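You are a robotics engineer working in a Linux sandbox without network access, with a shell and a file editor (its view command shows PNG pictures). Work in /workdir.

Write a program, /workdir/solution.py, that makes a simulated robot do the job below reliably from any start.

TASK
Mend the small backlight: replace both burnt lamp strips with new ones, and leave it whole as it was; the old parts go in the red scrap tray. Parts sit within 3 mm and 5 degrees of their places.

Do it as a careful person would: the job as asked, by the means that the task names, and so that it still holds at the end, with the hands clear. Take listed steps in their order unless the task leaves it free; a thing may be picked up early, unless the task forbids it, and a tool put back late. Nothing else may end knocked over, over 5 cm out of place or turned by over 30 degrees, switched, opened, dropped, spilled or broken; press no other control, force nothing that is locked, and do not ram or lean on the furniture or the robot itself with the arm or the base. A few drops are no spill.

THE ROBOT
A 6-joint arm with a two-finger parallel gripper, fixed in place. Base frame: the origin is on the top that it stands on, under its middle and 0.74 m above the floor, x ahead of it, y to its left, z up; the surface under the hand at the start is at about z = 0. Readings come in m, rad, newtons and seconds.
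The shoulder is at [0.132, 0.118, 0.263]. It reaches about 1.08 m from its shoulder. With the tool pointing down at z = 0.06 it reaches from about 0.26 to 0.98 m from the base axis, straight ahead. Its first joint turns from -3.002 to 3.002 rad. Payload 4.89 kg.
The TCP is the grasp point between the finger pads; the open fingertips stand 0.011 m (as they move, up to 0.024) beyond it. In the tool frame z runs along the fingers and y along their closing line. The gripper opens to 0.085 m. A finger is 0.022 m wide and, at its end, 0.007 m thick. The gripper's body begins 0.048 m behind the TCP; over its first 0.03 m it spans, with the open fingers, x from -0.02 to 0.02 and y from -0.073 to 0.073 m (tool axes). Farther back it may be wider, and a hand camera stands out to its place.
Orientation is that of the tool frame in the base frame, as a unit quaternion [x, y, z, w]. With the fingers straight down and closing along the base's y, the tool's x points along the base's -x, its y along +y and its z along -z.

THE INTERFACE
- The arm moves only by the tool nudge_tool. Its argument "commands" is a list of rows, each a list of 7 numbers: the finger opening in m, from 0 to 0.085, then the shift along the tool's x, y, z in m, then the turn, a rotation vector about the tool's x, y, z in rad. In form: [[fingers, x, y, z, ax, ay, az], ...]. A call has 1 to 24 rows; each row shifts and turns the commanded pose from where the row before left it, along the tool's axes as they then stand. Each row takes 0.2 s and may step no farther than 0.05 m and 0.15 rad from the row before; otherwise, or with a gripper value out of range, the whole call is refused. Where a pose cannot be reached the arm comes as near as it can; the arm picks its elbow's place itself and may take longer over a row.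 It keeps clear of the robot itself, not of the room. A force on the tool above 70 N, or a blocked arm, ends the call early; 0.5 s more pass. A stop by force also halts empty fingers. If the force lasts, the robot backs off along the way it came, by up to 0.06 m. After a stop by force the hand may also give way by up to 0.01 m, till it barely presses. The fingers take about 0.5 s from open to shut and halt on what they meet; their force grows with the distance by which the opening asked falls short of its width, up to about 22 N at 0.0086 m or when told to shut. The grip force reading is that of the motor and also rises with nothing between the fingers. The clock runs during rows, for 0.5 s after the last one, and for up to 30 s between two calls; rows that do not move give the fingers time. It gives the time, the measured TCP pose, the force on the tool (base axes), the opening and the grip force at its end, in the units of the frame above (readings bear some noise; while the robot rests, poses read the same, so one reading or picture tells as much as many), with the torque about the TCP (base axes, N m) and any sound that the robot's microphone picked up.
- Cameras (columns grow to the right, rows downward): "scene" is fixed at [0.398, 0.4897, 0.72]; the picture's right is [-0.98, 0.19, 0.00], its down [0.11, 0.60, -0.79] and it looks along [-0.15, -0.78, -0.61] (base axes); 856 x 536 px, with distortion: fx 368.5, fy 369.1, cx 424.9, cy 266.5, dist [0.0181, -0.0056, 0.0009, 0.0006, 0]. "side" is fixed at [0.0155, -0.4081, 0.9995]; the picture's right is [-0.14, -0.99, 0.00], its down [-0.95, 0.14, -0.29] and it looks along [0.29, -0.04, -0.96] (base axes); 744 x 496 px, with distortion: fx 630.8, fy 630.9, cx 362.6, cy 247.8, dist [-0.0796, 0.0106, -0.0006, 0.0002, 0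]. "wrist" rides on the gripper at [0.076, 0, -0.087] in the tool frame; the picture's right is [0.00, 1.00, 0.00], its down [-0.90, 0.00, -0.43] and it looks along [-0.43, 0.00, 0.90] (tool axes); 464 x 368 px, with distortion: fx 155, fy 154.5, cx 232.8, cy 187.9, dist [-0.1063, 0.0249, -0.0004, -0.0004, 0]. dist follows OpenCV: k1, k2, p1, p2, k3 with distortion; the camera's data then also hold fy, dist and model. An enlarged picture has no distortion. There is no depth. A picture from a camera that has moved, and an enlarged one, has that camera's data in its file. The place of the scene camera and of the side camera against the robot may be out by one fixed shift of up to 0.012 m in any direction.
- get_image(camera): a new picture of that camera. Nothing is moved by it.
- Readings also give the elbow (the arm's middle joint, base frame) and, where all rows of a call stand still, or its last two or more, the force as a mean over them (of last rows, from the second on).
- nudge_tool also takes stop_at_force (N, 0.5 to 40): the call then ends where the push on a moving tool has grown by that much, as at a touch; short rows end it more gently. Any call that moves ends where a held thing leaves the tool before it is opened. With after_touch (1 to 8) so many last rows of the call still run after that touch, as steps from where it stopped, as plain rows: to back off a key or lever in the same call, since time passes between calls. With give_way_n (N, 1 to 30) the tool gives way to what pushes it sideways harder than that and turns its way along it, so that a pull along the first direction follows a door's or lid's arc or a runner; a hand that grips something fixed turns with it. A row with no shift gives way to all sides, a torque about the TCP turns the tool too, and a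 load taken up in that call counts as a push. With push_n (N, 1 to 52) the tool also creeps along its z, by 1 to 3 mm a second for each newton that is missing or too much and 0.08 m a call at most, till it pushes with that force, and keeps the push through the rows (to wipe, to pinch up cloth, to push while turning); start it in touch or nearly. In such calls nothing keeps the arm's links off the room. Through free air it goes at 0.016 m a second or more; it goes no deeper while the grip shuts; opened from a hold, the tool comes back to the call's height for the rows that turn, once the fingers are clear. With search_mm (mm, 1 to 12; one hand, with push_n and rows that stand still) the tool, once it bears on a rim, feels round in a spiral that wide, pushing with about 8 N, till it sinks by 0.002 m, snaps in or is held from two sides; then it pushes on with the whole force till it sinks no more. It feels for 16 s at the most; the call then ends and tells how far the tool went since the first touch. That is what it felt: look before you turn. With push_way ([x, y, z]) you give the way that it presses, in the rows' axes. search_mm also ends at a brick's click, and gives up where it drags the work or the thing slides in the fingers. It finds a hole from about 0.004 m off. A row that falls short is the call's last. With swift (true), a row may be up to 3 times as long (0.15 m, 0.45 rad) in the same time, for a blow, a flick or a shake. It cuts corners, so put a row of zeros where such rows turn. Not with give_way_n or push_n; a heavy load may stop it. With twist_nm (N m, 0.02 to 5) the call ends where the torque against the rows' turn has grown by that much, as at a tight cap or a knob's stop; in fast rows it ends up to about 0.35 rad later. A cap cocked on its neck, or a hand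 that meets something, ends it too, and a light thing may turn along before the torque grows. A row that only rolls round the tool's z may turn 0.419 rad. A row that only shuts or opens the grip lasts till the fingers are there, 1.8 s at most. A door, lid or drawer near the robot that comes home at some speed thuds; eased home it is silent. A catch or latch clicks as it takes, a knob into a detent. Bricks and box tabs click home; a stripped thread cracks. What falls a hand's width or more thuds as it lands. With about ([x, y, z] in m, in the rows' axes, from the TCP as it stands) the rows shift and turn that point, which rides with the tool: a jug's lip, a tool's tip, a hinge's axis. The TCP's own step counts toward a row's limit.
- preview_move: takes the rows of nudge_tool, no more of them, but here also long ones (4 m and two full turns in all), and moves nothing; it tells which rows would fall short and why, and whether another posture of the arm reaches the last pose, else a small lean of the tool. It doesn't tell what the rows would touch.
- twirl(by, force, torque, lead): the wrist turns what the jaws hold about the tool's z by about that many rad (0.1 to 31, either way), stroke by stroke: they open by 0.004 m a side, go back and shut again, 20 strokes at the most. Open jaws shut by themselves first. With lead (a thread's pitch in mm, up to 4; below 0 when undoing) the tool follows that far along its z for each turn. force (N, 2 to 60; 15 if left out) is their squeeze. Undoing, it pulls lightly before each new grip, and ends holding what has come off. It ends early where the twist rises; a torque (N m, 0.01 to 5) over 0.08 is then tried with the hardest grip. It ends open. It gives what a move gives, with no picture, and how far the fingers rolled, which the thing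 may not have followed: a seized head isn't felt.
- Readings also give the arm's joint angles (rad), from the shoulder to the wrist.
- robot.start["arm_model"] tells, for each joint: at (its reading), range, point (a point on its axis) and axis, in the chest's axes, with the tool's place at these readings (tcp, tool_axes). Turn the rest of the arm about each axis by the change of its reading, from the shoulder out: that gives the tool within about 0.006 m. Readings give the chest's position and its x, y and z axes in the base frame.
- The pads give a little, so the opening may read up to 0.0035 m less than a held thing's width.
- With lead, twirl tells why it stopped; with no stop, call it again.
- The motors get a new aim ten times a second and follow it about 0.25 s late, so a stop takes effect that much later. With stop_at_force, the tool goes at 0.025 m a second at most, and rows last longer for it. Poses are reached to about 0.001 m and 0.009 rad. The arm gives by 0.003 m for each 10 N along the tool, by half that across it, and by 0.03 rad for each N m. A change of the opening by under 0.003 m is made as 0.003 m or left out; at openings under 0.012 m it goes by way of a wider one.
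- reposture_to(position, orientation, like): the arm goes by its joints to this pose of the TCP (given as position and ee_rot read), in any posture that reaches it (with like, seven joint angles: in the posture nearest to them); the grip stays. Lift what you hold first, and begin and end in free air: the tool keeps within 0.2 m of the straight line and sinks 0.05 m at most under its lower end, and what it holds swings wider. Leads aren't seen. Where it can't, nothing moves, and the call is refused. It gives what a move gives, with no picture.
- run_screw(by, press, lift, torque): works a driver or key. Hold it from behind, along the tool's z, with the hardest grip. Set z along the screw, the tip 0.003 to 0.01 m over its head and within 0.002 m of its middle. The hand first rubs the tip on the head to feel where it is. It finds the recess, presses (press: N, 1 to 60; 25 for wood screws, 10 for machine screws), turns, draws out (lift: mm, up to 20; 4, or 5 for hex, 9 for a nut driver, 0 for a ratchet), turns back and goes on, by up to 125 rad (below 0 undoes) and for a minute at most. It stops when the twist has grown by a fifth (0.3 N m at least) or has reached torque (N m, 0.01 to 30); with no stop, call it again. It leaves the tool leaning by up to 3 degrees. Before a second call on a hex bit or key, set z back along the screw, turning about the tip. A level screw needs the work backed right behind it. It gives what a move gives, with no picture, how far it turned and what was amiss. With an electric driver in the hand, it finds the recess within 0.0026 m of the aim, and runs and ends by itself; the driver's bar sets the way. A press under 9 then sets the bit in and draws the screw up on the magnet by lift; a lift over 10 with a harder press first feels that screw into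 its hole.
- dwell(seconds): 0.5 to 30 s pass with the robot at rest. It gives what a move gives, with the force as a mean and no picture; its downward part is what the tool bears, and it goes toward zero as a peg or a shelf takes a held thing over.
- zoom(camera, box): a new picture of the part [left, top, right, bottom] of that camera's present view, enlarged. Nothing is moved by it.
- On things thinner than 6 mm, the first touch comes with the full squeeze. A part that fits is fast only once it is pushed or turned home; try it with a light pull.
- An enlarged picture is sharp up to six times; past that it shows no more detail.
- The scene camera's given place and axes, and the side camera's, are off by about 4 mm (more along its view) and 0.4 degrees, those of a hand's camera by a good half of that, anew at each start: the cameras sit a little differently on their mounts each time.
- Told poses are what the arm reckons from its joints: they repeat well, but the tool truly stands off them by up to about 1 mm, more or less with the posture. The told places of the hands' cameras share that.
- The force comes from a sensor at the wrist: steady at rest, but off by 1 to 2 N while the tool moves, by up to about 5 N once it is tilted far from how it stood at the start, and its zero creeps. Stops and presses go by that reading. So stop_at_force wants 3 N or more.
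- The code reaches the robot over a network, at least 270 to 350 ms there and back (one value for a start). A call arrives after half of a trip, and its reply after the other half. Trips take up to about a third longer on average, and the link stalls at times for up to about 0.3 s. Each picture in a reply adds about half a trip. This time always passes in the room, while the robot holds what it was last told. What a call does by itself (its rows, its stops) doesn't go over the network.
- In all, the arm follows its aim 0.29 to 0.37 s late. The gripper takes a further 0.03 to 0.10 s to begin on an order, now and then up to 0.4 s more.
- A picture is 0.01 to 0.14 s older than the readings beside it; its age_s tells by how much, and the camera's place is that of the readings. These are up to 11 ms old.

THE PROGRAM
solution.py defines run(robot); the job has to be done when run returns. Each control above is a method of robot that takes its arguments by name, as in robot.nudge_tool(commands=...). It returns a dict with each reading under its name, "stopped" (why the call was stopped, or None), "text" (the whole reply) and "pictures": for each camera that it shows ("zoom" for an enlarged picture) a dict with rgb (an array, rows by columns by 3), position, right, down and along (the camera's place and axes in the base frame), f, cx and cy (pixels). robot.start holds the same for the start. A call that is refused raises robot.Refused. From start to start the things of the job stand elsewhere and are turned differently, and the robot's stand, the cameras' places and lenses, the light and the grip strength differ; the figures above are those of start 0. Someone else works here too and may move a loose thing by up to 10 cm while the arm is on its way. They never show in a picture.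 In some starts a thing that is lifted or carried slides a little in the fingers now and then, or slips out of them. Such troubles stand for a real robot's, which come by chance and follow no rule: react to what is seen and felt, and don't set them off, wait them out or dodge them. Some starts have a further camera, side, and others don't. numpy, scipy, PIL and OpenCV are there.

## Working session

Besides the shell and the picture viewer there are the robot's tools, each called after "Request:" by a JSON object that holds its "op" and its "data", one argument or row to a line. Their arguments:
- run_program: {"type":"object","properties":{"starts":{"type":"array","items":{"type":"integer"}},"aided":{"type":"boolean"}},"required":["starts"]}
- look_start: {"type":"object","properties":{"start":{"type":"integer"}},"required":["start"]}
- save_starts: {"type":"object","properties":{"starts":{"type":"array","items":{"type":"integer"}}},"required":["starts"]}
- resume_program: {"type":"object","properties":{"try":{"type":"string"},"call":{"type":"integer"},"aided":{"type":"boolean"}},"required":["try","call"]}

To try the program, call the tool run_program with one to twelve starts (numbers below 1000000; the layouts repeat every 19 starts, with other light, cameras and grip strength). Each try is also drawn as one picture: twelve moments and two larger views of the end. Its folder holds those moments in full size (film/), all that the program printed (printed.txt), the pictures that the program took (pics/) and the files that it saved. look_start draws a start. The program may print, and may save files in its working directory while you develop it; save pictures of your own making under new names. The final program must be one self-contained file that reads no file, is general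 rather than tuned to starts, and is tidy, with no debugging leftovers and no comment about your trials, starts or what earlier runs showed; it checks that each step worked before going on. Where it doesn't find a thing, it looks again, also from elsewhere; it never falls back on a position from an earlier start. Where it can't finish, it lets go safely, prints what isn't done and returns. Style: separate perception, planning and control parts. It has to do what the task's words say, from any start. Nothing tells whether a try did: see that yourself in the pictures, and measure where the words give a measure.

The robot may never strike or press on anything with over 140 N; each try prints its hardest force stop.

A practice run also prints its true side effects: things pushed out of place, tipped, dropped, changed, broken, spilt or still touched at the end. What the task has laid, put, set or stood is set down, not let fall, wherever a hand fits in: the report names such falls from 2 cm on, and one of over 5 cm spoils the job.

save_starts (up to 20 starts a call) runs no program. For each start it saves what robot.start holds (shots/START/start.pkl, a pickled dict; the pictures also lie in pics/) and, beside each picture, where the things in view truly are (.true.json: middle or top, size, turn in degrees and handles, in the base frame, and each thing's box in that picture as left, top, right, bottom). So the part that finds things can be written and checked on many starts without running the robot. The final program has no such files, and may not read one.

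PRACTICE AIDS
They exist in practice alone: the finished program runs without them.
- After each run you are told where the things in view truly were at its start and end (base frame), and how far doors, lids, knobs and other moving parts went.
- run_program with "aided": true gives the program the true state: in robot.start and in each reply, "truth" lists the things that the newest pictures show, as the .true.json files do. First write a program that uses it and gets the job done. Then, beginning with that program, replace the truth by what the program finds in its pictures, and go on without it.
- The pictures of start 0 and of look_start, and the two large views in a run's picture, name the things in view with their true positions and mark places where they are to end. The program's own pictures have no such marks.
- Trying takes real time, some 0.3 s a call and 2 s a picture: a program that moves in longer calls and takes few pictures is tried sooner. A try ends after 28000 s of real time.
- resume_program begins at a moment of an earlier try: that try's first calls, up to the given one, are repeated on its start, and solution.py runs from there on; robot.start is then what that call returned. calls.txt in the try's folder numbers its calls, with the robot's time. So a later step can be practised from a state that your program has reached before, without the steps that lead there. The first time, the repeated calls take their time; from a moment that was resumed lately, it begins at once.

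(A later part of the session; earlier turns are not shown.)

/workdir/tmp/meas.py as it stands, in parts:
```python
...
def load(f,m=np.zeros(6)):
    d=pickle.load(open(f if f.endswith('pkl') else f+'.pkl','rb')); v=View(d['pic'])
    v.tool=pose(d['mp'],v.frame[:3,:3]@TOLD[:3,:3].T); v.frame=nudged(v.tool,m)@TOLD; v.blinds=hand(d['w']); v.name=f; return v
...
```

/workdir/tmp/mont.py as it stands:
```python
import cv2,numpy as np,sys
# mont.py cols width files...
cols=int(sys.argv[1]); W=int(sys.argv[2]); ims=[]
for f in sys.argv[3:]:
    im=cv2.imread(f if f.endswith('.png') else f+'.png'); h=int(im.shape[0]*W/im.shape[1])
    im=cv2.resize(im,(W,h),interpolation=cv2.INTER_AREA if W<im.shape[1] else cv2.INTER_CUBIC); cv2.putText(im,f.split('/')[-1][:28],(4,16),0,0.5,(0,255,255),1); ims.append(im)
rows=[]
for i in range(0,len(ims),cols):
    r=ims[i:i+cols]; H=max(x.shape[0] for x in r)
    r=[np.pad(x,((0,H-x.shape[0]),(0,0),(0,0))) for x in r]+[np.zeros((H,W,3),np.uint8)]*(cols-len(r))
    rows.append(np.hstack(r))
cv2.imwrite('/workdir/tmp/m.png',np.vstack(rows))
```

```bash
cd /workdir/runs/009_start18; cat log.txt | cut -c1-260 | sed "s/{'mean force': //; s/stop=None//" ; python3 ../../tmp/mont.py 3 464 park0 park1 ins0 ins1 peg0 end
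```

```text
         t=2.0 p=[ 0.3004 -0.4     0.2502] err=[0.4 0.  0.2] F=[0.5, -0.1, -0.2] w=0.0853 gf=0.0  {}
         t=4.2 p=[ 0.236  -0.3697  0.1001] err=[0.  0.3 0.1] F=[0.3, 0.0, 0.2] w=0.0302 gf=0.0  {}
         t=6.2 p=[ 0.2363 -0.3697  0.048 ] err=[0.3 0.3 0. ] F=[0.5, 0.1, 0.4] w=0.0302 gf=0.1  [0.36, -0.32, 0.12]}
         t=7.9 p=[ 0.2363 -0.3695  0.0481] err=[0.3 0.5 0.1] F=[0.0, 0.8, 0.8] w=0.013 gf=29.1  [0.15, 0.58, 0.82]}
pull     t=9.9 p=[ 0.2361 -0.3697  0.0603] err=[0.1 0.3 0.3] F=[0.1, -0.3, 0.0] w=0.013 gf=28.6  [0.08, -0.05, -0.15], 'heard': 'pop'}
         t=11.6 p=[ 0.2363 -0.3695  0.0903] err=[0.3 0.5 0.3] F=[0.5, -0.2, -0.3] w=0.013 gf=28.3  [0.03, 0.19, -0.28]}
         t=13.6 p=[ 0.1817 -0.2498  0.0752] err=[0.7 0.2 0.2] F=[0.3, -0.4, 0.1] w=0.013 gf=28.9  {}
         t=15.6 p=[ 0.1816 -0.2497  0.0624] err=[0.6 0.3 0.4] F=[0.3, 0.2, 0.5] w=0.013 gf=28.3  [0.14, -0.15, 0.48]}
park     t=17.4 p=[ 0.1815 -0.2499  0.0614] err=[0.5 0.1 0.4] F=[0.2, -0.3, 0.1] w=0.013 gf=29.2  [0.1, -0.19, 0.31]}
park     t=19.1 p=[ 0.1818 -0.2498  0.0603] err=[0.8 0.2 0.3] F=[0.3, -0.1, 0.5] w=0.013 gf=29.5  [0.22, -0.3, 0.38]}
park     t=20.9 p=[ 0.1815 -0.2498  0.0592] err=[0.5 0.2 0.2] F=[-0.1, -0.4, 0.1] w=0.013 gf=29.1  [0.09, -0.16, 0.23]}
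park     t=22.6 p=[ 0.1816 -0.2498  0.0583] err=[0.6 0.2 0.3] F=[0.5, -0.4, 0.3] w=0.013 gf=28.7  [0.44, -0.42, 0.21]}
park     t=24.4 p=[ 0.1814 -0.2499  0.0573] err=[0.4 0.1 0.3] F=[0.2, 0.1, 0.7] w=0.013 gf=28.3  [0.42, -0.25, 0.48]}
park     t=26.1 p=[ 0.1815 -0.2498  0.0562] err=[0.5 0.2 0.2] F=[0.2, 0.0, 0.9] w=0.013 gf=28.6  [0.23, -0.18, 0.63]}
park     t=27.9 p=[ 0.1817 -0.2496  0.0553] err=[0.7 0.4 0.3] F=[0.3, -0.7, 0.5] w=0.013 gf=28.3  [-0.01, -0.3, 0.45]}
park     t=29.7 p=[ 0.1815 -0.2497  0.0543] err=[0.5 0.3 0.3] F=[0.2, -0.3, 0.4] w=0.013 gf=28.7  [0.11, -0.27, 0.37]}
park     t=31.4 p=[ 0.1816 -0.2497  0.053 ] err=[0.6 0.3 0. ] F=[0.1, -0.1, 0.4] w=0.013 gf=29.2  [-0.1, -0.39, 0.38]}
park     t=33.2 p=[ 0.1816 -0.2497  0.053 ] err=[0.6 0.3 1. ] F=[-0.1, -0.4, 0.3] w=0.013 gf=29.0  [-0.11, -0.35, 0.35]}
park     t=34.9 p=[ 0.1816 -0.2497  0.0531] err=[0.6 0.3 2.1] F=[-0.4, -0.4, 0.5] w=0.013 gf=29.0  [-0.15, -0.3, 0.35]}
park     t=36.7 p=[ 0.1816 -0.2497  0.0531] err=[0.6 0.3 3.1] F=[0.2, -0.3, 0.4] w=0.013 gf=29.1  [-0.14, -0.36, 0.34]}
park     t=38.4 p=[ 0.1816 -0.2497  0.053 ] err=[0.6 0.3 4. ] F=[0.1, -0.2, 0.3] w=0.013 gf=28.6  [-0.14, -0.38, 0.36]}
park     t=40.2 p=[ 0.1816 -0.2497  0.053 ] err=[0.6 0.3 5. ] F=[-0.3, -0.5, 0.5] w=0.013 gf=28.7  [-0.12, -0.39, 0.36]}
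park     t=41.9 p=[ 0.1816 -0.2497  0.053 ] err=[0.6 0.3 6. ] F=[0.0, -0.1, 0.5] w=0.013 gf=28.8  [-0.12, -0.39, 0.34]}
park     t=43.7 p=[ 0.1816 -0.2497  0.053 ] err=[0.6 0.3 7. ] F=[-0.3, -0.4, 0.4] w=0.013 gf=28.9  [-0.1, -0.37, 0.33]}
         t=46.0 p=[ 0.1816 -0.2497  0.053 ] err=[0.6 0.3 7. ] F=[-0.3, -0.7, 0.4] w=0.0295 gf=0.1  [-0.11, -0.36, 0.35]}
         t=47.9 p=[ 0.1814 -0.2497  0.097 ] err=[0.4 0.3 7. ] F=[0.1, -0.2, -0.6] w=0.0295 gf=0.1  [0.1, 0.11, -0.25]}
parked [('white', [0.317, -0.19, 0.022], -90.0, 0), ('space', [0.18, -0.25, 0.027], -90.0, 0), ('white', [0.317, -0.25, 0.022], -90.0, 0), ('burnt', [0.292, -0.37, 0.025], -90.0, 0), ('scrap', None, -90.0, None)]
         t=50.6 p=[ 0.2922 -0.3696  0.0861] err=[0.2 0.4 6.1] F=[-0.2, 0.1, 0.1] w=0.0349 gf=0.0  {}
         t=52.3 p=[ 0.292  -0.3696  0.0549] err=[0.  0.4 6.4] F=[0.0, -0.2, 0.2] w=0.0349 gf=0.0  [0.26, -0.21, 0.23]}
         t=54.1 p=[ 0.292  -0.3696  0.0549] err=[0.  0.4 6.4] F=[0.0, 0.4, 0.5] w=0.0216 gf=0.0  [0.12, 0.05, 0.34]}
g17      t=55.8 p=[ 0.292  -0.3696  0.0549] err=[0.  0.4 6.4] F=[0.4, -0.2, 0.5] w=0.018 gf=2.6  [0.15, 0.0, 0.4]}
g0       t=57.6 p=[ 0.292  -0.3696  0.0549] err=[0.  0.4 6.4] F=[0.3, 0.2, 0.3] w=0.018 gf=27.6  [0.14, -0.07, 0.52]}
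pull     t=59.1 p=[ 0.2921 -0.3695  0.0567] err=[0.1 0.5 6.2] F=[0.5, 0.0, -0.4] w=0.018 gf=27.5  [0.3, 0.07, -0.26], 'heard': 'pop'}
pull     t=60.7 p=[ 0.292  -0.3696  0.0587] err=[0.  0.4 6.2] F=[0.5, 0.2, -0.4] w=0.018 gf=27.3  [0.23, 0.1, -0.29]}
pull     t=62.2 p=[ 0.2922 -0.3696  0.0605] err=[0.2 0.4 6. ] F=[-0.1, 0.2, -0.3] w=0.018 gf=27.5  [0.05, 0.13, -0.44]}
pull     t=63.8 p=[ 0.292  -0.3694  0.0626] err=[0.  0.6 6.1] F=[0.4, 0.0, -0.9] w=0.018 gf=27.4  [0.13, 0.16, -0.47]}
         t=65.6 p=[ 0.292  -0.3698  0.0962] err=[0.  0.2 6.2] F=[0.4, -0.1, -0.8] w=0.018 gf=27.3  [0.35, 0.11, -0.29]}
         t=69.7 p=[ 0.2924 -0.8447  0.0962] err=[0.4 0.3 6.2] F=[0.4, 0.6, 0.0] w=0.018 gf=27.2  {}
tray     t=72.8 p=[ 0.2919 -0.8447  0.0517] err=[-0.1  0.3 16.7] F=[0.4, -0.5, 1.4] w=0.018 gf=27.4 stop=stopped in row 3: the force on the tool changed by as much as was asked; the commanded pose now lies on the row's line, as far along as the tool got {'stop
         t=74.5 p=[ 0.2919 -0.8447  0.0517] err=[0. 0. 0.] F=[0.6, 0.0, 0.4] w=0.0349 gf=0.1  [0.28, 0.05, 0.67]}
         t=76.5 p=[ 0.2918 -0.8446  0.0992] err=[-0.1  0.1 -0.8] F=[-0.1, -0.3, -0.4] w=0.0349 gf=0.1  [0.22, 0.05, -0.34]}
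         t=81.6 p=[ 0.3159 -0.2499  0.1   ] err=[-1.1  0.1  0. ] F=[0.6, -0.4, 0.1] w=0.0349 gf=0.0  {}
         t=83.6 p=[ 0.3152 -0.2498  0.0456] err=[-1.8  0.2  0.1] F=[0.4, 0.4, 0.4] w=0.0349 gf=0.0  [0.52, -0.16, 0.12]}
new      t=85.3 p=[ 0.3152 -0.2498  0.0456] err=[-1.8  0.2  0.1] F=[0.1, 0.2, 0.2] w=0.018 gf=28.3  [0.12, 0.18, 0.45]}
         t=87.3 p=[ 0.3155 -0.25    0.0895] err=[-1.5  0.  -0.5] F=[0.0, -0.2, -0.7] w=0.018 gf=28.9  [-0.05, 0.22, -0.42]}
         t=89.3 p=[ 0.2902 -0.3707  0.0699] err=[-1.8 -0.7 -0.1] F=[0.7, 0.4, -0.3] w=0.018 gf=28.8  {}
         t=91.3 p=[ 0.2903 -0.3704  0.0576] err=[-1.7 -0.4 -0.4] F=[0.3, 0.2, 0.0] w=0.018 gf=29.0  [0.31, -0.13, -0.05]}
ins      t=93.1 p=[ 0.2907 -0.3704  0.0567] err=[-1.3 -0.4 -0.3] F=[0.0, -0.1, 0.1] w=0.018 gf=28.6  [0.04, -0.12, 0.1]}
ins      t=94.8 p=[ 0.2906 -0.3704  0.0558] err=[-1.4 -0.4 -0.2] F=[-0.2, -0.3, 0.3] w=0.018 gf=28.5  [0.01, -0.15, 0.21]}
ins      t=96.6 p=[ 0.2904 -0.3706  0.0547] err=[-1.6 -0.6 -0.3] F=[0.5, -0.1, 0.3] w=0.018 gf=28.7  [0.28, -0.15, 0.16]}
ins      t=98.3 p=[ 0.2904 -0.3705  0.0535] err=[-1.6 -0.5 -0.5] F=[0.1, -0.1, 0.2] w=0.018 gf=28.7  [0.16, -0.02, 0.25]}
ins      t=100.1 p=[ 0.2904 -0.3705  0.0536] err=[-1.6 -0.5  0.6] F=[0.2, -0.1, -0.2] w=0.018 gf=29.2  [0.14, 0.04, 0.22]}
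ins      t=101.8 p=[ 0.2904 -0.3701  0.0517] err=[-1.6 -0.1 -0.3] F=[0.0, 1.0, 0.2] w=0.018 gf=29.1  [0.04, 0.91, 1.06]}
ins      t=103.6 p=[ 0.2904 -0.37    0.0506] err=[-1.6  0.  -0.4] F=[0.1, 0.3, -0.1] w=0.018 gf=29.0  [0.12, 0.63, 0.25]}
ins      t=105.4 p=[ 0.2904 -0.37    0.0506] err=[-1.6  0.   0.6] F=[0.3, 0.3, -0.1] w=0.018 gf=29.3  [0.19, 0.18, 0.06]}
ins      t=107.1 p=[ 0.2904 -0.37    0.0497] err=[-1.6  0.   0.7] F=[-0.1, 0.8, 3.3] w=0.018 gf=29.1  [-0.05, 0.74, 2.65]}
ins      t=108.9 p=[ 0.2904 -0.37    0.0496] err=[-1.6  0.   1.6] F=[-0.2, 1.6, 6.1] w=0.018 gf=28.8  [-0.32, 1.59, 6.25]}
ins      t=110.6 p=[ 0.2904 -0.3701  0.0496] err=[-1.6 -0.1  2.6] F=[-0.2, 2.5, 8.9] w=0.018 gf=29.1  [-0.5, 2.26, 9.09]}
ins      t=112.4 p=[ 0.2904 -0.3701  0.0496] err=[-1.6 -0.1  3.6] F=[-0.2, 2.2, 9.2] w=0.018 gf=29.0  [-0.5, 2.26, 9.22]}
ins      t=114.1 p=[ 0.2905 -0.3701  0.0495] err=[-1.5 -0.1  4.5] F=[-0.6, 3.1, 12.0] w=0.018 gf=29.4  [-0.76, 2.99, 12.15]}
ins      t=115.9 p=[ 0.2905 -0.3702  0.0494] err=[-1.5 -0.2  5.4] F=[-1.0, 3.8, 14.9] w=0.018 gf=28.4  [-0.97, 3.75, 15.09]}
ins      t=117.7 p=[ 0.2903 -0.37    0.0485] err=[-1.7  0.   5.5] F=[-1.8, 5.0, 16.2] w=0.018 gf=28.6  [-1.81, 4.93, 16.17], 'heard': 'snap'}
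ins      t=119.4 p=[ 0.2903 -0.3701  0.0485] err=[-1.7 -0.1  6.5] F=[-1.5, 7.4, 19.1] w=0.018 gf=28.4  [-1.7, 7.34, 19.23]}
ins      t=121.2 p=[ 0.2904 -0.3701  0.0485] err=[-1.6 -0.1  7.5] F=[-1.3, 5.6, 21.1] w=0.018 gf=29.0  [-1.36, 5.25, 21.28]}
ins      t=122.9 p=[ 0.2904 -0.3702  0.0485] err=[-1.6 -0.2  8.5] F=[-1.4, 5.5, 24.0] w=0.018 gf=28.7  [-1.63, 5.84, 24.21]}
in [('white', [0.317, -0.19, 0.022], -90.0, 0), ('space', [0.18, -0.25, 0.027], -90.0, 0), ('white', [0.292, -0.37, 0.025], -90.0, 0), ('scrap', None, -90.0, None)]
test     t=125.7 p=[ 0.2904 -0.3703  0.0485] err=[-1.6 -0.3  7.5] F=[-1.2, 5.2, 24.0] w=0.018 gf=28.6  [-1.51, 5.58, 24.06]}
test     t=127.5 p=[ 0.2904 -0.3703  0.0485] err=[-1.6 -0.3  6.5] F=[-1.4, 4.9, 21.2] w=0.018 gf=28.8  [-1.42, 5.1, 21.34]}
test     t=129.2 p=[ 0.2904 -0.3703  0.0485] err=[-1.6 -0.3  5.5] F=[-1.2, 4.2, 18.2] w=0.018 gf=28.6  [-1.18, 4.46, 18.45]}
test     t=131.0 p=[ 0.2905 -0.3704  0.0485] err=[-1.5 -0.4  4.5] F=[-1.0, 3.5, 15.6] w=0.018 gf=28.4  [-1.03, 3.77, 15.57]}
test     t=132.7 p=[ 0.2905 -0.3704  0.0485] err=[-1.5 -0.4  3.5] F=[-0.8, 3.0, 12.7] w=0.018 gf=29.1  [-0.78, 3.05, 12.64]}
test     t=134.5 p=[ 0.2905 -0.3704  0.0485] err=[-1.5 -0.4  2.5] F=[-0.6, 2.2, 9.4] w=0.018 gf=28.1  [-0.55, 2.35, 9.73]}
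test     t=136.2 p=[ 0.2905 -0.3704  0.0485] err=[-1.5 -0.4  1.5] F=[-0.4, 1.8, 6.9] w=0.018 gf=29.2  [-0.34, 1.6, 6.84]}
test     t=138.0 p=[ 0.2905 -0.3704  0.0485] err=[-1.5 -0.4  0.5] F=[0.2, 0.9, 4.1] w=0.018 gf=29.0  [-0.1, 0.86, 3.96]}
         t=139.5 p=[ 0.2905 -0.3705  0.0484] err=[-1.5 -0.5 -0.1] F=[0.2, -0.6, 0.6] w=0.018 gf=28.8  [0.22, -0.4, 0.66], 'heard': 'pop'}
         t=141.3 p=[ 0.2905 -0.3705  0.0484] err=[-1.5 -0.5 -0.1] F=[0.2, -0.1, 0.4] w=0.0349 gf=0.0  [0.19, -0.03, 0.6], 'heard': 'snap'}
         t=143.2 p=[ 0.2904 -0.3703  0.0894] err=[-1.6 -0.3 -0.6] F=[0.2, 0.2, -0.3] w=0.0349 gf=0.0  [0.33, 0.46, -0.22]}
released [('white', [0.317, -0.19, 0.022], -90.0, 0), ('space', [0.18, -0.25, 0.027], -90.0, 0), ('white', [0.292, -0.371, 0.025], -90.0, 0), ('scrap', None, -90.0, None)]
         t=145.9 p=[ 0.1793 -0.2503  0.0902] err=[-1.7 -0.3  0.2] F=[0.7, -0.3, -0.1] w=0.0299 gf=0.0  {}
         t=147.7 p=[ 0.1794 -0.2508  0.053 ] err=[-1.6 -0.8  3. ] F=[0.1, -0.1, 0.6] w=0.0299 gf=0.1  [0.14, -0.14, 0.5]}
peg      t=149.4 p=[ 0.1793 -0.2508  0.0537] err=[-1.7 -0.8  3.7] F=[0.1, 0.4, 0.9] w=0.013 gf=28.9  [0.31, 0.33, 1.95]}
         t=151.2 p=[ 0.1793 -0.2506  0.0931] err=[-1.7 -0.6  3.1] F=[0.4, -0.2, -0.5] w=0.0104 gf=28.0  [0.32, 0.51, -0.44]}
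         t=153.1 p=[ 0.2352 -0.3703  0.0721] err=[-0.8 -0.3  2.1] F=[0.1, 0.3, 0.2] w=0.0104 gf=29.3  {}
         t=155.2 p=[ 0.2353 -0.3707  0.0646] err=[-0.7 -0.7  5.6] F=[-0.3, 1.7, 8.3] w=0.0104 gf=28.9  [-0.09, 1.2, 7.51]}
pegin    t=156.9 p=[ 0.2353 -0.3709  0.0646] err=[-0.7 -0.9  6.6] F=[0.0, 2.3, 12.9] w=0.0104 gf=28.9  [-0.21, 2.49, 12.74]}
pegin    t=158.7 p=[ 0.2353 -0.3708  0.0646] err=[-0.7 -0.8  7.6] F=[0.1, 1.2, 14.9] w=0.0104 gf=28.8  [0.04, 1.35, 15.02]}
pegin    t=160.5 p=[ 0.2353 -0.3711  0.0645] err=[-0.7 -1.1  8.5] F=[-0.9, 3.7, 18.4] w=0.0104 gf=28.6  [-0.42, 3.49, 18.44]}
pegin    t=162.2 p=[ 0.2353 -0.3711  0.0645] err=[-0.7 -1.1  9.5] F=[0.0, 2.1, 20.6] w=0.0104 gf=28.6  [-0.21, 2.32, 20.81]}
pegin    t=164.0 p=[ 0.2353 -0.3713  0.064 ] err=[-0.7 -1.3 10. ] F=[0.1, 2.1, 23.2] w=0.0104 gf=29.3  [-0.25, 2.11, 23.31]}
pegin    t=165.7 p=[ 0.2353 -0.3717  0.0638] err=[-0.7 -1.7 10.8] F=[-0.2, 2.1, 25.7] w=0.0104 gf=28.7  [-0.31, 2.28, 25.8]}
peg in [('white', [0.317, -0.19, 0.022], -90.0, 0), ('space', [0.236, -0.372, 0.037], -90.0, 17), ('white', [0.292, -0.371, 0.025], -90.0, 0), ('scrap', None, -90.0, None)]
test     t=168.0 p=[ 0.2353 -0.3717  0.0638] err=[-0.7 -1.7  9.8] F=[0.4, 0.6, 23.1] w=0.0104 gf=28.6  [0.12, 0.66, 23.07]}
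test     t=169.8 p=[ 0.2353 -0.3717  0.0639] err=[-0.7 -1.7  8.9] F=[0.4, -0.4, 17.4] w=0.0104 gf=29.1  [0.3, 0.01, 18.04]}
test     t=171.5 p=[ 0.2353 -0.3717  0.0638] err=[-0.7 -1.7  7.8] F=[0.7, -0.7, 17.3] w=0.0104 gf=28.6  [0.43, -0.54, 17.21]}
test     t=173.2 p=[ 0.2353 -0.3718  0.0638] err=[-0.7 -1.8  6.8] F=[0.2, 0.2, 14.8] w=0.0104 gf=28.5  [0.17, 0.41, 14.85]}
test     t=175.0 p=[ 0.2353 -0.3716  0.0639] err=[-0.7 -1.6  5.9] F=[0.4, -1.7, 11.2] w=0.0104 gf=28.6  [0.56, -1.67, 11.23]}
test     t=176.8 p=[ 0.2353 -0.3717  0.0639] err=[-0.7 -1.7  4.9] F=[0.3, -0.9, 9.1] w=0.0104 gf=28.6  [0.21, -0.7, 8.92]}
test     t=178.5 p=[ 0.2353 -0.3716  0.0639] err=[-0.7 -1.6  3.9] F=[0.2, -0.8, 6.3] w=0.0104 gf=28.8  [0.32, -0.96, 6.16]}
test     t=180.3 p=[ 0.2353 -0.3711  0.0641] err=[-0.7 -1.1  3.1] F=[0.4, -1.3, 3.6] w=0.0104 gf=29.5  [0.44, -1.2, 3.63]}
         t=181.8 p=[ 0.2354 -0.3728  0.0636] err=[-0.6 -2.8 15.6] F=[-1.0, 1.7, 36.0] w=0.0108 gf=28.5  [-0.85, 1.81, 35.34]}
         t=184.5 p=[ 0.2351 -0.3735  0.0641] err=[-0.9 -3.5 16.1] F=[0.4, 0.5, 0.0] w=0.0299 gf=0.1  [0.32, 0.24, 0.3]}
         t=186.7 p=[ 0.2347 -0.3704  0.1225] err=[-1.3 -0.4  2.5] F=[0.0, 0.1, -0.3] w=0.0299 gf=0.0  [-0.2, 0.23, 0.05]}
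end [('white', [0.317, -0.19, 0.022], -90.0, 0), ('space', [0.233, -0.392, 0.021], 55.0, 107), ('white', [0.292, -0.371, 0.025], -90.0, 0), ('scrap', None, -90.0, None)]
```

View /workdir/tmp/m.png

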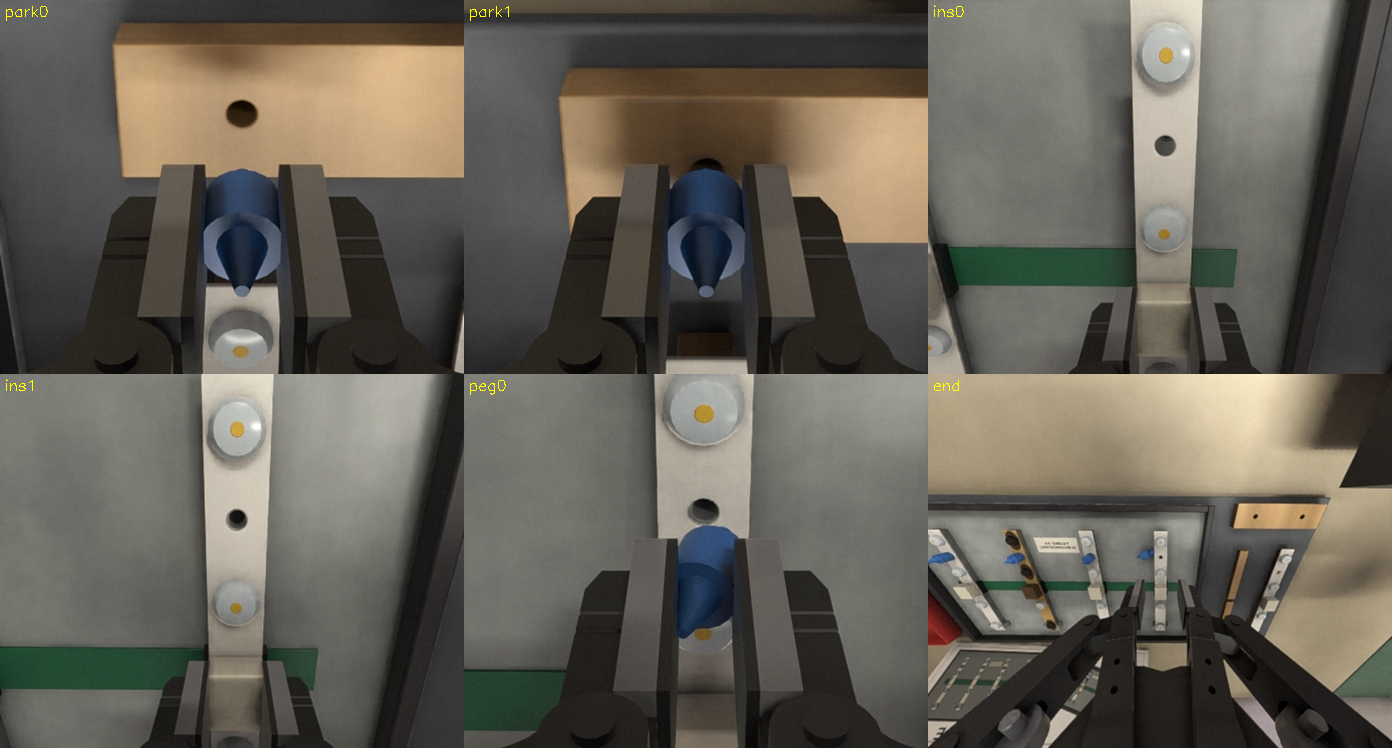

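```bash
cd /workdir; python3 -c "
import pickle,numpy as np
np.set_printoptions(precision=3,suppress=True,linewidth=200)
for i in (18,1,3,4):
    s=pickle.load(open(f'shots/{i}/start.pkl','rb'))
    print(i,s['chest position'],s['chest axes'],s['joint angles'],s['elbow'])
    if i==18:
        for k,v in s['arm_model'].items(): print(k,v)
        print(s['text'][:1500])
for n in ['park0','park1']:
    d=pickle.load(open(f'runs/009_start18/{n}.pkl','rb')); print(d['q'],d['mp'])
"; cat runs/006_start1/log.txt | cut -c1-250 | head -70; sed -n 14,22p runs/009_start18/calls.txt | cut -c1-400
```

```text
18 [-0.0, -0.0001, 0.263] [[1.0, 0.0, 0.0], [0.0, 1.0, 0.0], [0.0, 0.0, 1.0]] [-1.061, -0.147, 0.0, 1.951, 1.801, 1.569, -1.059] [0.0361, 0.058, 0.683]
at [-1.06168, -0.14713, 0.0, 1.95058, 1.80205, 1.5687, -1.06011]
range [[-2.96706, 2.96706], [-1.65806, 1.95477], [0.0, 0.0], [0.03491, 2.86234], [-1.15192, 4.76475], [-2.96706, 2.96706], [-3.05433, 3.05433]]
point [[0.06, 0.0, 0.0], [0.1805, 0.0673, 0.0], [0.1805, 0.0673, 0.0], [0.0357, 0.0578, 0.4204], [0.2216, -0.2753, 0.3301], [0.3325, -0.2134, 0.3301], [0.3814, -0.3005, 0.23]]
axis [[0.0, 0.0, 1.0], [0.8732, 0.4873, 0.0], [0.0, 0.0, 0.0], [0.8732, 0.4873, 0.0], [-0.8732, -0.4873, 0.0], [-0.4873, 0.8732, 0.0013], [0.0011, 0.0022, -1.0]]
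slides [False, False, False, False, False, False, False]
tcp [0.3815, -0.3002, 0.0879]
tool_axes [[-1.0, 0.0017, -0.0011], [0.0017, 1.0, 0.0022], [0.0011, 0.0022, -1.0]]
clock: 0.0
position: [0.3813, -0.3003, 0.3509]
ee_rot: [0.001, 1.0, 0.001, 0.001]
contact_force: [0.0, 0.0, 0.0]
ft_torque: [0.0, 0.0, 0.0]
width: 0.0853
gripper_force: 0.1
joint angles: [-1.061, -0.147, 0.0, 1.951, 1.801, 1.569, -1.059]
elbow: [0.0361, 0.058, 0.683]
chest position: [-0.0, -0.0001, 0.263]
chest axes: [[1.0, 0.0, 0.0], [0.0, 1.0, 0.0], [0.0, 0.0, 1.0]]
1 [-0.0001, -0.0001, 0.2632] [[1.0, 0.0004, 0.0], [-0.0004, 1.0, 0.0], [0.0, 0.0, 1.0]] [-1.967, 0.187, 0.0, 1.705, 1.892, 1.569, -1.965] [0.0361, -0.0749, 0.6811]
3 [0.0, -0.0001, 0.263] [[1.0, 0.0, 0.0], [0.0, 1.0, 0.0], [0.0, 0.0, 1.0]] [0.106, 0.227, 0.0, 1.847, 2.073, 1.571, 0.105] [0.1541, 0.017, 0.6771]
4 [0.0001, -0.0001, 0.2631] [[1.0, 0.0, 0.0], [0.0, 1.0, 0.0], [0.0, 0.0, 1.0]] [-0.614, 0.045, 0.0, 1.963, 2.009, 1.571, -0.614] [0.0798, -0.0061, 0.688]
[-1.623  0.035  2.773  2.808  1.569 -1.621] [ 0.182 -0.25   0.075]
[-1.623  0.178  2.789  2.967  1.569 -1.621] [ 0.182 -0.25   0.053]
[-0.0279 -0.56    0.315 ] [-1.967  0.187  0.     1.705  1.892  1.569 -1.965]
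would fall short: row 1 (row 1: the arm would meet the robot's body; short by 0.138 m and 0.0 rad; no clear posture reaches the last pose from here; it does with the tool turned by [0.0, 0.262, 0.0] rad about the base axes)
(0.083, -0.25, 0.05) 0 would fall short: row 4 (row 4: the arm would meet the robot's body; short by 0.075 m and 0.0 rad; no clear posture reaches the last pose from here)
(0.083, -0.25, 0.05) 45 would fall short: row 4 (row 4: the arm would meet the robot's body; short by 0.075 m and 0.0 rad; no clear posture reaches the last pose from here)
(0.083, -0.25, 0.05) 90 would fall short: row 4 (row 4: the arm would meet the robot's body; short by 0.075 m and 0.0 rad; no clear posture reaches the last pose from here; it does with the tool turned by [0.192, 0.192, 0.0] rad about the base axes)
(0.083, -0.25, 0.05) 135 would fall short: row 4 (row 4: the arm would meet the robot's body; short by 0.075 m and 0.0 rad; no clear posture reaches the last pose from here)
(0.083, -0.25, 0.05) 180 would fall short: row 4 (row 4: the arm would meet the robot's body; short by 0.075 m and 0.0 rad; no clear posture reaches the last pose from here)
(0.083, -0.25, 0.05) 225 would fall short: row 4 (row 4: the arm would meet the robot's body; short by 0.075 m and 0.0 rad; no clear posture reaches the last pose from here)
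(0.083, -0.25, 0.05) 270 would fall short: row 3, 4 (row 3: joint 6 at its end (1 is at the shoulder); short by 0.166 m and 0.0 rad; no clear posture reaches the last pose from here; it does with the tool turned by [0.0, 0.262, 0.0] rad about the bas
(0.083, -0.25, 0.05) 315 would fall short: row 4 (row 4: the arm would meet the robot's body; short by 0.075 m and 0.0 rad; no clear posture reaches the last pose from here)
(0.083, -0.19, 0.05) 0 would fall short: row 3, 4 (row 3: the arm would meet the robot's body; short by 0.015 m and 0.0 rad; no clear posture reaches the last pose from here)
(0.083, -0.19, 0.05) 45 would fall short: row 3, 4 (row 3: the arm would meet the robot's body; short by 0.032 m and 0.0 rad; no clear posture reaches the last pose from here)
(0.083, -0.19, 0.05) 90 would fall short: row 3, 4 (row 3: the arm would meet the robot's body; short by 0.023 m and 0.0 rad; no clear posture reaches the last pose from here)
(0.083, -0.19, 0.05) 135 would fall short: row 3, 4 (row 3: the arm would meet the robot's body; short by 0.024 m and 0.0 rad; no clear posture reaches the last pose from here)
(0.083, -0.19, 0.05) 180 would fall short: row 3, 4 (row 3: the arm would meet the robot's body; short by 0.015 m and 0.0 rad; no clear posture reaches the last pose from here)
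(0.083, -0.19, 0.05) 225 would fall short: row 3, 4 (row 3: the arm would meet the robot's body; short by 0.006 m and 0.0 rad; no clear posture reaches the last pose from here)
(0.083, -0.19, 0.05) 270 would fall short: row 3, 4 (row 3: joint 6 at its end (1 is at the shoulder); short by 0.185 m and 0.017 rad; no clear posture reaches the last pose from here)
(0.083, -0.19, 0.05) 315 would fall short: row 3, 4 (row 3: the arm would meet the robot's body; short by 0.024 m and 0.0 rad; no clear posture reaches the last pose from here)
(0.183, -0.25, 0.05) 0 every row is in reach
(0.183, -0.25, 0.05) 45 would fall short: row 4 (row 4: the arm would meet the robot's body; short by 0.065 m and 0.0 rad; no clear posture reaches the last pose from here)
(0.183, -0.25, 0.05) 90 every row is in reach
(0.183, -0.25, 0.05) 135 every row is in reach
(0.183, -0.25, 0.05) 180 every row is in reach
(0.183, -0.25, 0.05) 225 would fall short: row 4 (row 4: the arm would meet the robot's body; short by 0.065 m and 0.0 rad; no clear posture reaches the last pose from here)
(0.183, -0.25, 0.05) 270 would fall short: row 3, 4 (row 3: joint 6 at its end (1 is at the shoulder); short by 0.049 m and 0.017 rad; another posture of the arm reaches the last pose)
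(0.183, -0.25, 0.05) 315 every row is in reach
(0.183, -0.19, 0.05) 0 would fall short: row 4 (row 4: the arm would meet the robot's body; short by 0.103 m and 0.0 rad; another posture of the arm reaches the last pose)
(0.183, -0.19, 0.05) 45 would fall short: row 4 (row 4: the arm would meet the robot's body; short by 0.103 m and 0.0 rad; no clear posture reaches the last pose from here)
(0.183, -0.19, 0.05) 90 would fall short: row 4 (row 4: the arm would meet the robot's body; short by 0.131 m and 0.0 rad; no clear posture reaches the last pose from here)
(0.183, -0.19, 0.05) 135 would fall short: row 4 (row 4: the arm would meet the robot's body; short by 0.103 m and 0.0 rad; no clear posture reaches the last pose from here; it does with the tool turned by [0.367, 0.367, 0.0] rad about the base axes)
(0.183, -0.19, 0.05) 180 would fall short: row 4 (row 4: the arm would meet the robot's body; short by 0.103 m and 0.0 rad; another posture of the arm reaches the last pose)
(0.183, -0.19, 0.05) 225 would fall short: row 4 (row 4: the arm would meet the robot's body; short by 0.103 m and 0.0 rad; no clear posture reaches the last pose from here)
(0.183, -0.19, 0.05) 270 would fall short: row 3, 4 (row 3: joint 6 at its end (1 is at the shoulder); short by 0.058 m and 0.0 rad; no clear posture reaches the last pose from here)
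(0.183, -0.19, 0.05) 315 would fall short: row 4 (row 4: the arm would meet the robot's body; short by 0.103 m and 0.0 rad; no clear posture reaches the last pose from here; it does with the tool turned by [0.367, 0.367, 0.0] rad about the base axes)
(0.183, -0.2, 0.05) 0 would fall short: row 4 (row 4: the arm would meet the robot's body; short by 0.094 m and 0.0 rad; another posture of the arm reaches the last pose)
(0.183, -0.2, 0.05) 45 would fall short: row 4 (row 4: the arm would meet the robot's body; short by 0.094 m and 0.0 rad; no clear posture reaches the last pose from here)
(0.183, -0.2, 0.05) 90 would fall short: row 4 (row 4: the arm would meet the robot's body; short by 0.094 m and 0.0 rad; no clear posture reaches the last pose from here)
(0.183, -0.2, 0.05) 135 would fall short: row 4 (row 4: the arm would meet the robot's body; short by 0.094 m and 0.0 rad; no clear posture reaches the last pose from here; it does with the tool turned by [0.192, 0.192, 0.0] rad about the base axes)
(0.183, -0.2, 0.05) 180 would fall short: row 4 (row 4: the arm would meet the robot's body; short by 0.094 m and 0.0 rad; another posture of the arm reaches the last pose)
(0.183, -0.2, 0.05) 225 would fall short: row 4 (row 4: the arm would meet the robot's body; short by 0.094 m and 0.0 rad; no clear posture reaches the last pose from here)
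(0.183, -0.2, 0.05) 270 would fall short: row 3, 4 (row 3: joint 6 at its end (1 is at the shoulder); short by 0.057 m and 0.0 rad; no clear posture reaches the last pose from here)
(0.183, -0.2, 0.05) 315 would fall short: row 4 (row 4: the arm would meet the robot's body; short by 0.094 m and 0.0 rad; no clear posture reaches the last pose from here; it does with the tool turned by [0.192, 0.192, 0.0] rad about the base axes)
(0.136, -0.37, 0.045) 0 every row is in reach
(0.136, -0.37, 0.045) 45 every row is in reach
(0.136, -0.37, 0.045) 90 every row is in reach
(0.136, -0.37, 0.045) 135 every row is in reach
(0.136, -0.37, 0.045) 180 every row is in reach
(0.136, -0.37, 0.045) 225 every row is in reach
(0.136, -0.37, 0.045) 270 would fall short: row 3, 4 (row 3: joint 6 at its end (1 is at the shoulder); short by 0.086 m and 0.017 rad; another posture of the arm reaches the last pose)
(0.136, -0.37, 0.045) 315 every row is in reach
(0.192, -0.37, 0.045) 0 every row is in reach
(0.192, -0.37, 0.045) 45 every row is in reach
(0.192, -0.37, 0.045) 90 every row is in reach
(0.192, -0.37, 0.045) 135 every row is in reach
(0.192, -0.37, 0.045) 180 every row is in reach
(0.192, -0.37, 0.045) 225 every row is in reach
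(0.192, -0.37, 0.045) 270 would fall short: row 3, 4 (row 3: joint 6 at its end (1 is at the shoulder); short by 0.031 m and 0.0 rad; another posture of the arm reaches the last pose)
(0.192, -0.37, 0.045) 315 every row is in reach
(0.192, -0.825, 0.045) 0 every row is in reach
(0.192, -0.825, 0.045) 45 every row is in reach
(0.192, -0.825, 0.045) 90 every row is in reach
(0.192, -0.825, 0.045) 135 every row is in reach
(0.192, -0.825, 0.045) 180 every row is in reach
(0.192, -0.825, 0.045) 225 every row is in reach
(0.192, -0.825, 0.045) 270 would fall short: row 3, 4 (row 3: joint 6 at its end (1 is at the shoulder); short by 0.171 m and 0.017 rad; no clear posture reaches the last pose from here; it does with the tool turned by [0.0, -0.262, 0.0] rad about th
(0.192, -0.825, 0.045) 315 every row is in reach
(0.217, -0.25, 0.04) 0 every row is in reach
(0.217, -0.25, 0.04) 45 every row is in reach
(0.217, -0.25, 0.04) 90 every row is in reach
(0.217, -0.25, 0.04) 135 every row is in reach
14 24.4 s nudge_tool
15 26.1 s nudge_tool
16 27.9 s nudge_tool
17 29.7 s nudge_tool
18 31.4 s nudge_tool
19 33.2 s nudge_tool
20 34.9 s nudge_tool
21 36.7 s nudge_tool
22 38.4 s nudge_tool
```

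View /workdir/runs/009_start18/film.png

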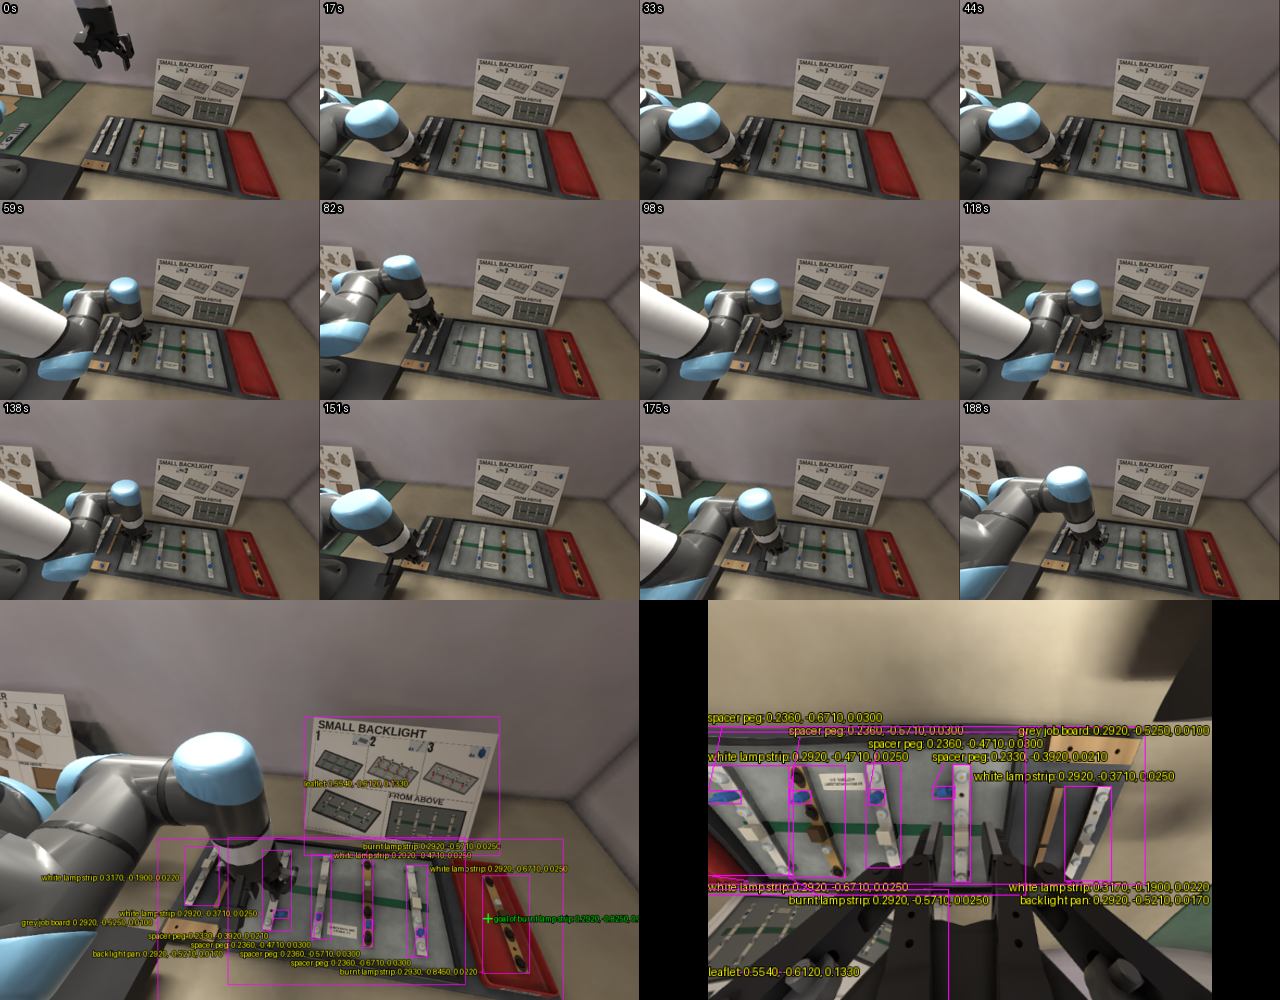

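```bash
cd /workdir; python3 tmp/mont.py 5 380 $(for i in 0 1 3 4 5 6 8 10 11 12 14 19 22 23 27 30 33 35 36 37; do echo shots/$i/pics/000_scene.png; done)
```

```text
(no output)
```

View /workdir/tmp/m.png

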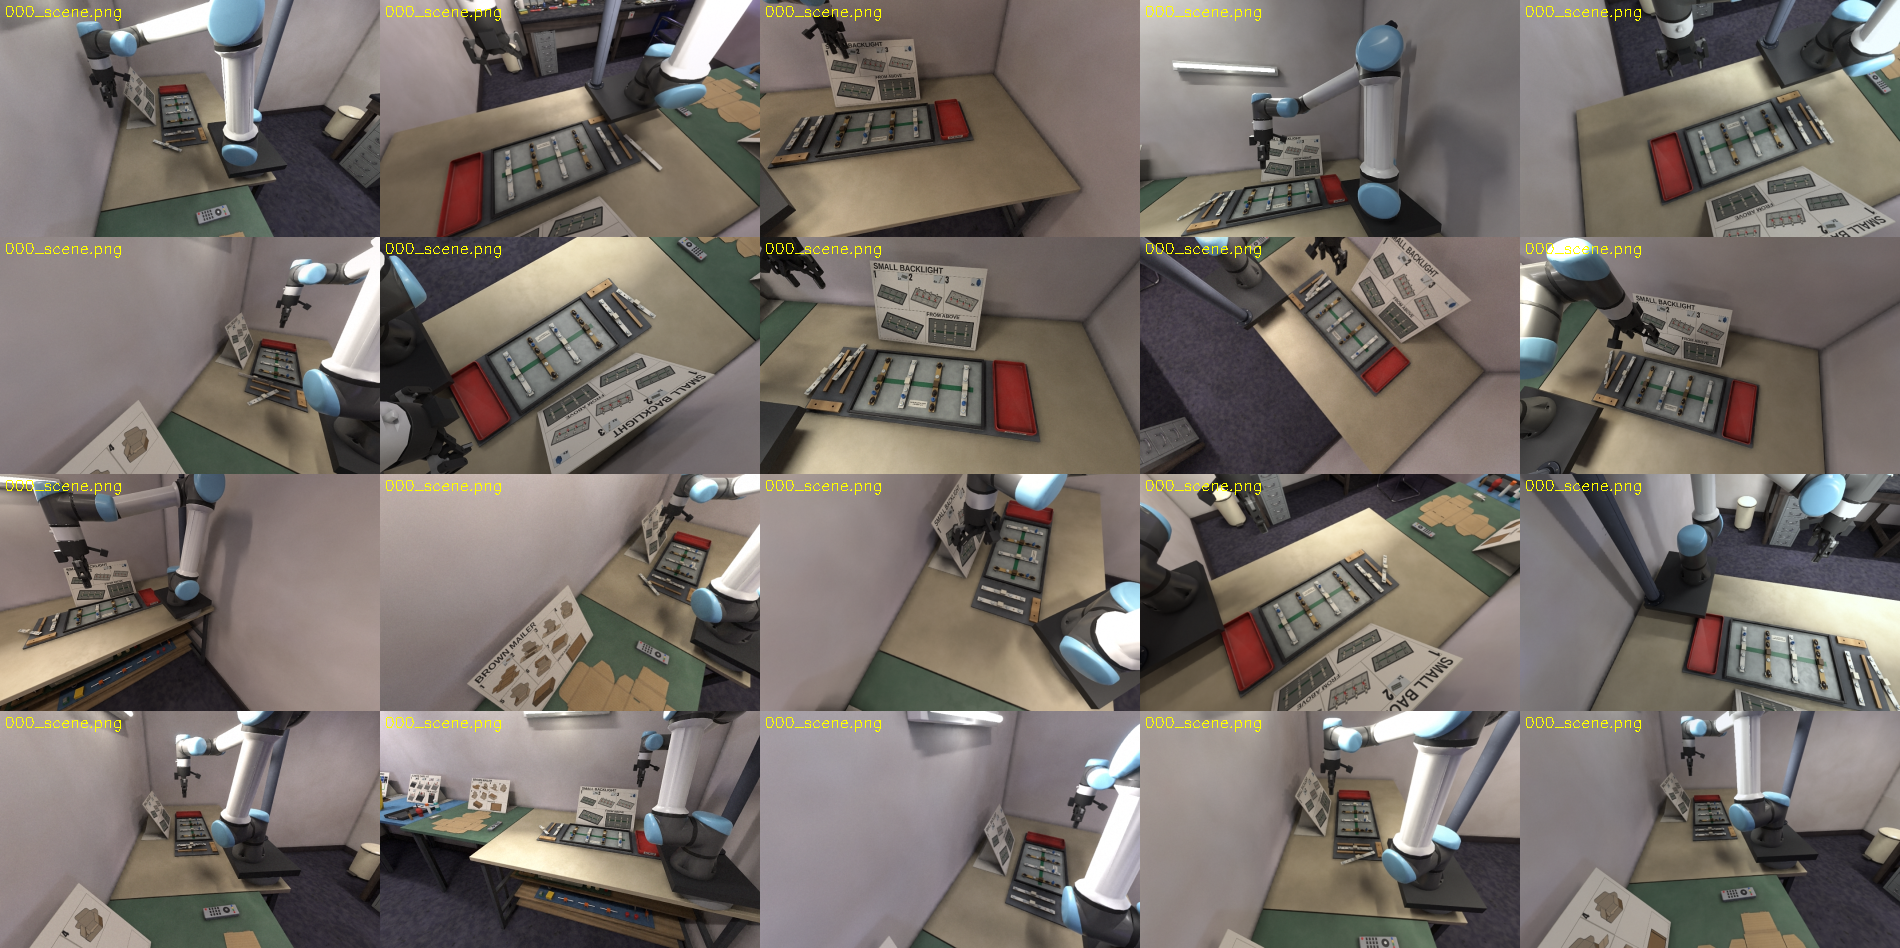

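```bash
cd /workdir; cat tmp/meas3.py; cat tmp/tri.py | head -40
```

```text
exec(open('tmp/meas.py').read().split("if __name__")[0])
poses,mounts=pickle.load(open('tmp/meas2.pkl','rb'))
m=mounts[0].copy(); m[2]=0.0024
B=pose([0.2915,-0.5197,0],turn(-90*DEG*Z))
L=lambda *n:[load('runs/008_start18/'+f,m) for f in n]
ims=[]
def pfit(name,make,P0,V,T,sig=3,reaches=(4,3,3,2,2,1.5,1,1,1),show=(0,)):
    P0=np.array(P0,float);P=P0.copy()
    for reach in np.array(reaches)*MM:
        S=make(P); Sd=[make(P+0.02*np.eye(len(P))[i]) for i in range(len(P))]; N=np.eye(len(P))/sig**2; b=(P0-P)/sig**2
        for v in V:
            e=find_edges(S,T,v,reach); w=e.weights(reach)*1e-6; D=np.zeros((len(w),len(P)))
            for i,s2 in enumerate(Sd):
                for o in set(e.owner):
                    sel=e.owner==o; D[sel,i]=((s2.solids[o].corners@e.normals[sel].T).max(0)-(S.solids[o].corners@e.normals[sel].T).max(0))/0.02*1e3
            N+=(D.T*w)@D; b+=(D.T*w)@(e.offsets*1e3)
        P=P+np.linalg.solve(N,b)
    print(name,P,'+-',np.sqrt(np.diag(np.linalg.inv(N))).round(1),np.array([find_edges(make(P),T,v,.001).matched().mean() for v in V]))
    for i in show: ims.append(draw(make(P),T,V[i]))
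    return P
def at(s,x,y): return Solid(s.corners+[x*MM,y*MM,0],s.colour,2*MM)
peg=lambda p:Shape([at(lathed(0,[(p[2],p[3]),(p[2],p[4])],'blue'),p[0],p[1]),at(lathed(0,[(p[5],p[4]),(p[6],p[7])],'blue',12),p[0],p[1])])
pfit('peg',peg,[-50,-56,6.5,23,35,4,1.2,45],L(*[c+'_0' for c in 'ABCDEF'],'L_0','M_0'),B,show=(1,))
pfit('peg standing',peg,[-99,38,6.5,21,33,4,1.2,43],L('L_4','L_0','M_0'),B)
blk=lambda p:Shape([box(p[0:2],p[2:4],(p[5],p[4]),'tan')]+[at(lathed(0,[(p[6],p[4]),(p[6],p[4]+.1)],'black',12),p[7+i],p[9]) for i in(0,1)])
pfit('block',blk,[-345,-255,-124,-94,20,8,3,-325,-275,-109],L('G_0','H_0','I_0','G_2','H_2'),B,show=(0,1))
hole=lambda p:Shape([at(lathed(0,[(p[3],p[2]),(p[3],p[2]+.1)],'dark',12),p[0],p[1])])
pfit('ridge hole',hole,[-150,-56,21.5,2.5],L('L_2','M_2'),B)
pfit('socket',lambda p:Shape([box(p[0:2],p[2:4],(13,p[4]),'black')]),[-161,-139,-11,11,21.5],L('L_1','M_1'),B)
pfit('bus',lambda p:Shape([box((p[0],p[1]),p[2:4],(p[4]-.5,p[4]),'green')]),[-175,175,-9,9,13],L('L_0','M_0','L_1','M_1','J_0','K_0'),B,show=())
pfit('tray',lambda p:Shape([box(p[0:2],p[2:4],(8,p[4]),'red')]),[247.5,362.5,-122.5,122.5,34],L('J_0','K_0'),B,show=())
V6=[load(f,mounts[1]+[0,0,-0.0019,0,0,0]) for f in sorted(glob.glob('runs/005_start6/o?.pkl'))]
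pfit('rail',lambda p:Shape([box((p[0]-p[1],p[0]+p[1]),p[2:4],(8,p[4]),'tan'),box((p[0]-p[1],p[0]+p[1]),(p[5],p[6]),(8,p[4]),'tan')]),[-270,6,29,115,18,-65,21],V6,pose([0.292,-0.52,0],turn(-90*DEG*Z)),show=(0,1))
cv2.imwrite('tmp/m.png',np.vstack([np.hstack(ims[:4]),np.hstack(ims[4:8])]))
import pickle,numpy as np,cv2
from scipy.spatial.transform import Rotation as Rot
np.set_printoptions(precision=4,suppress=True,linewidth=200)
M0=np.array([[0,1,0],[-0.9027,0,-0.4303],[-0.4303,0,0.9027]])
def load(f,x=None):
    d=pickle.load(open(f+'.pkl','rb')); p=d['pic']; M=np.array([p['right'],p['down'],p['along']]); R=M.T@M0; C=p['position']
    if x is not None: C=C+R@x[:3]; M=Rot.from_rotvec(x[3:6]).as_matrix()@M
    return dict(C=C,M=M,f=p['f'],c=np.array([p['cx'],p['cy']]),rgb=p['rgb'],d=d,R=R)
def ray(v,uv): r=v['M'].T@np.r_[(np.array(uv)-v['c'])/v['f'],1]; return r/np.linalg.norm(r)
def onz(v,uv,z): r=ray(v,uv); return v['C']+r*(z-v['C'][2])/r[2]
def tri(*obs):
    A=0;b=0
    for v,uv in obs: r=ray(v,uv); P=np.eye(3)-np.outer(r,r); A=A+P; b=b+P@v['C']
    return np.linalg.solve(A,b)
```

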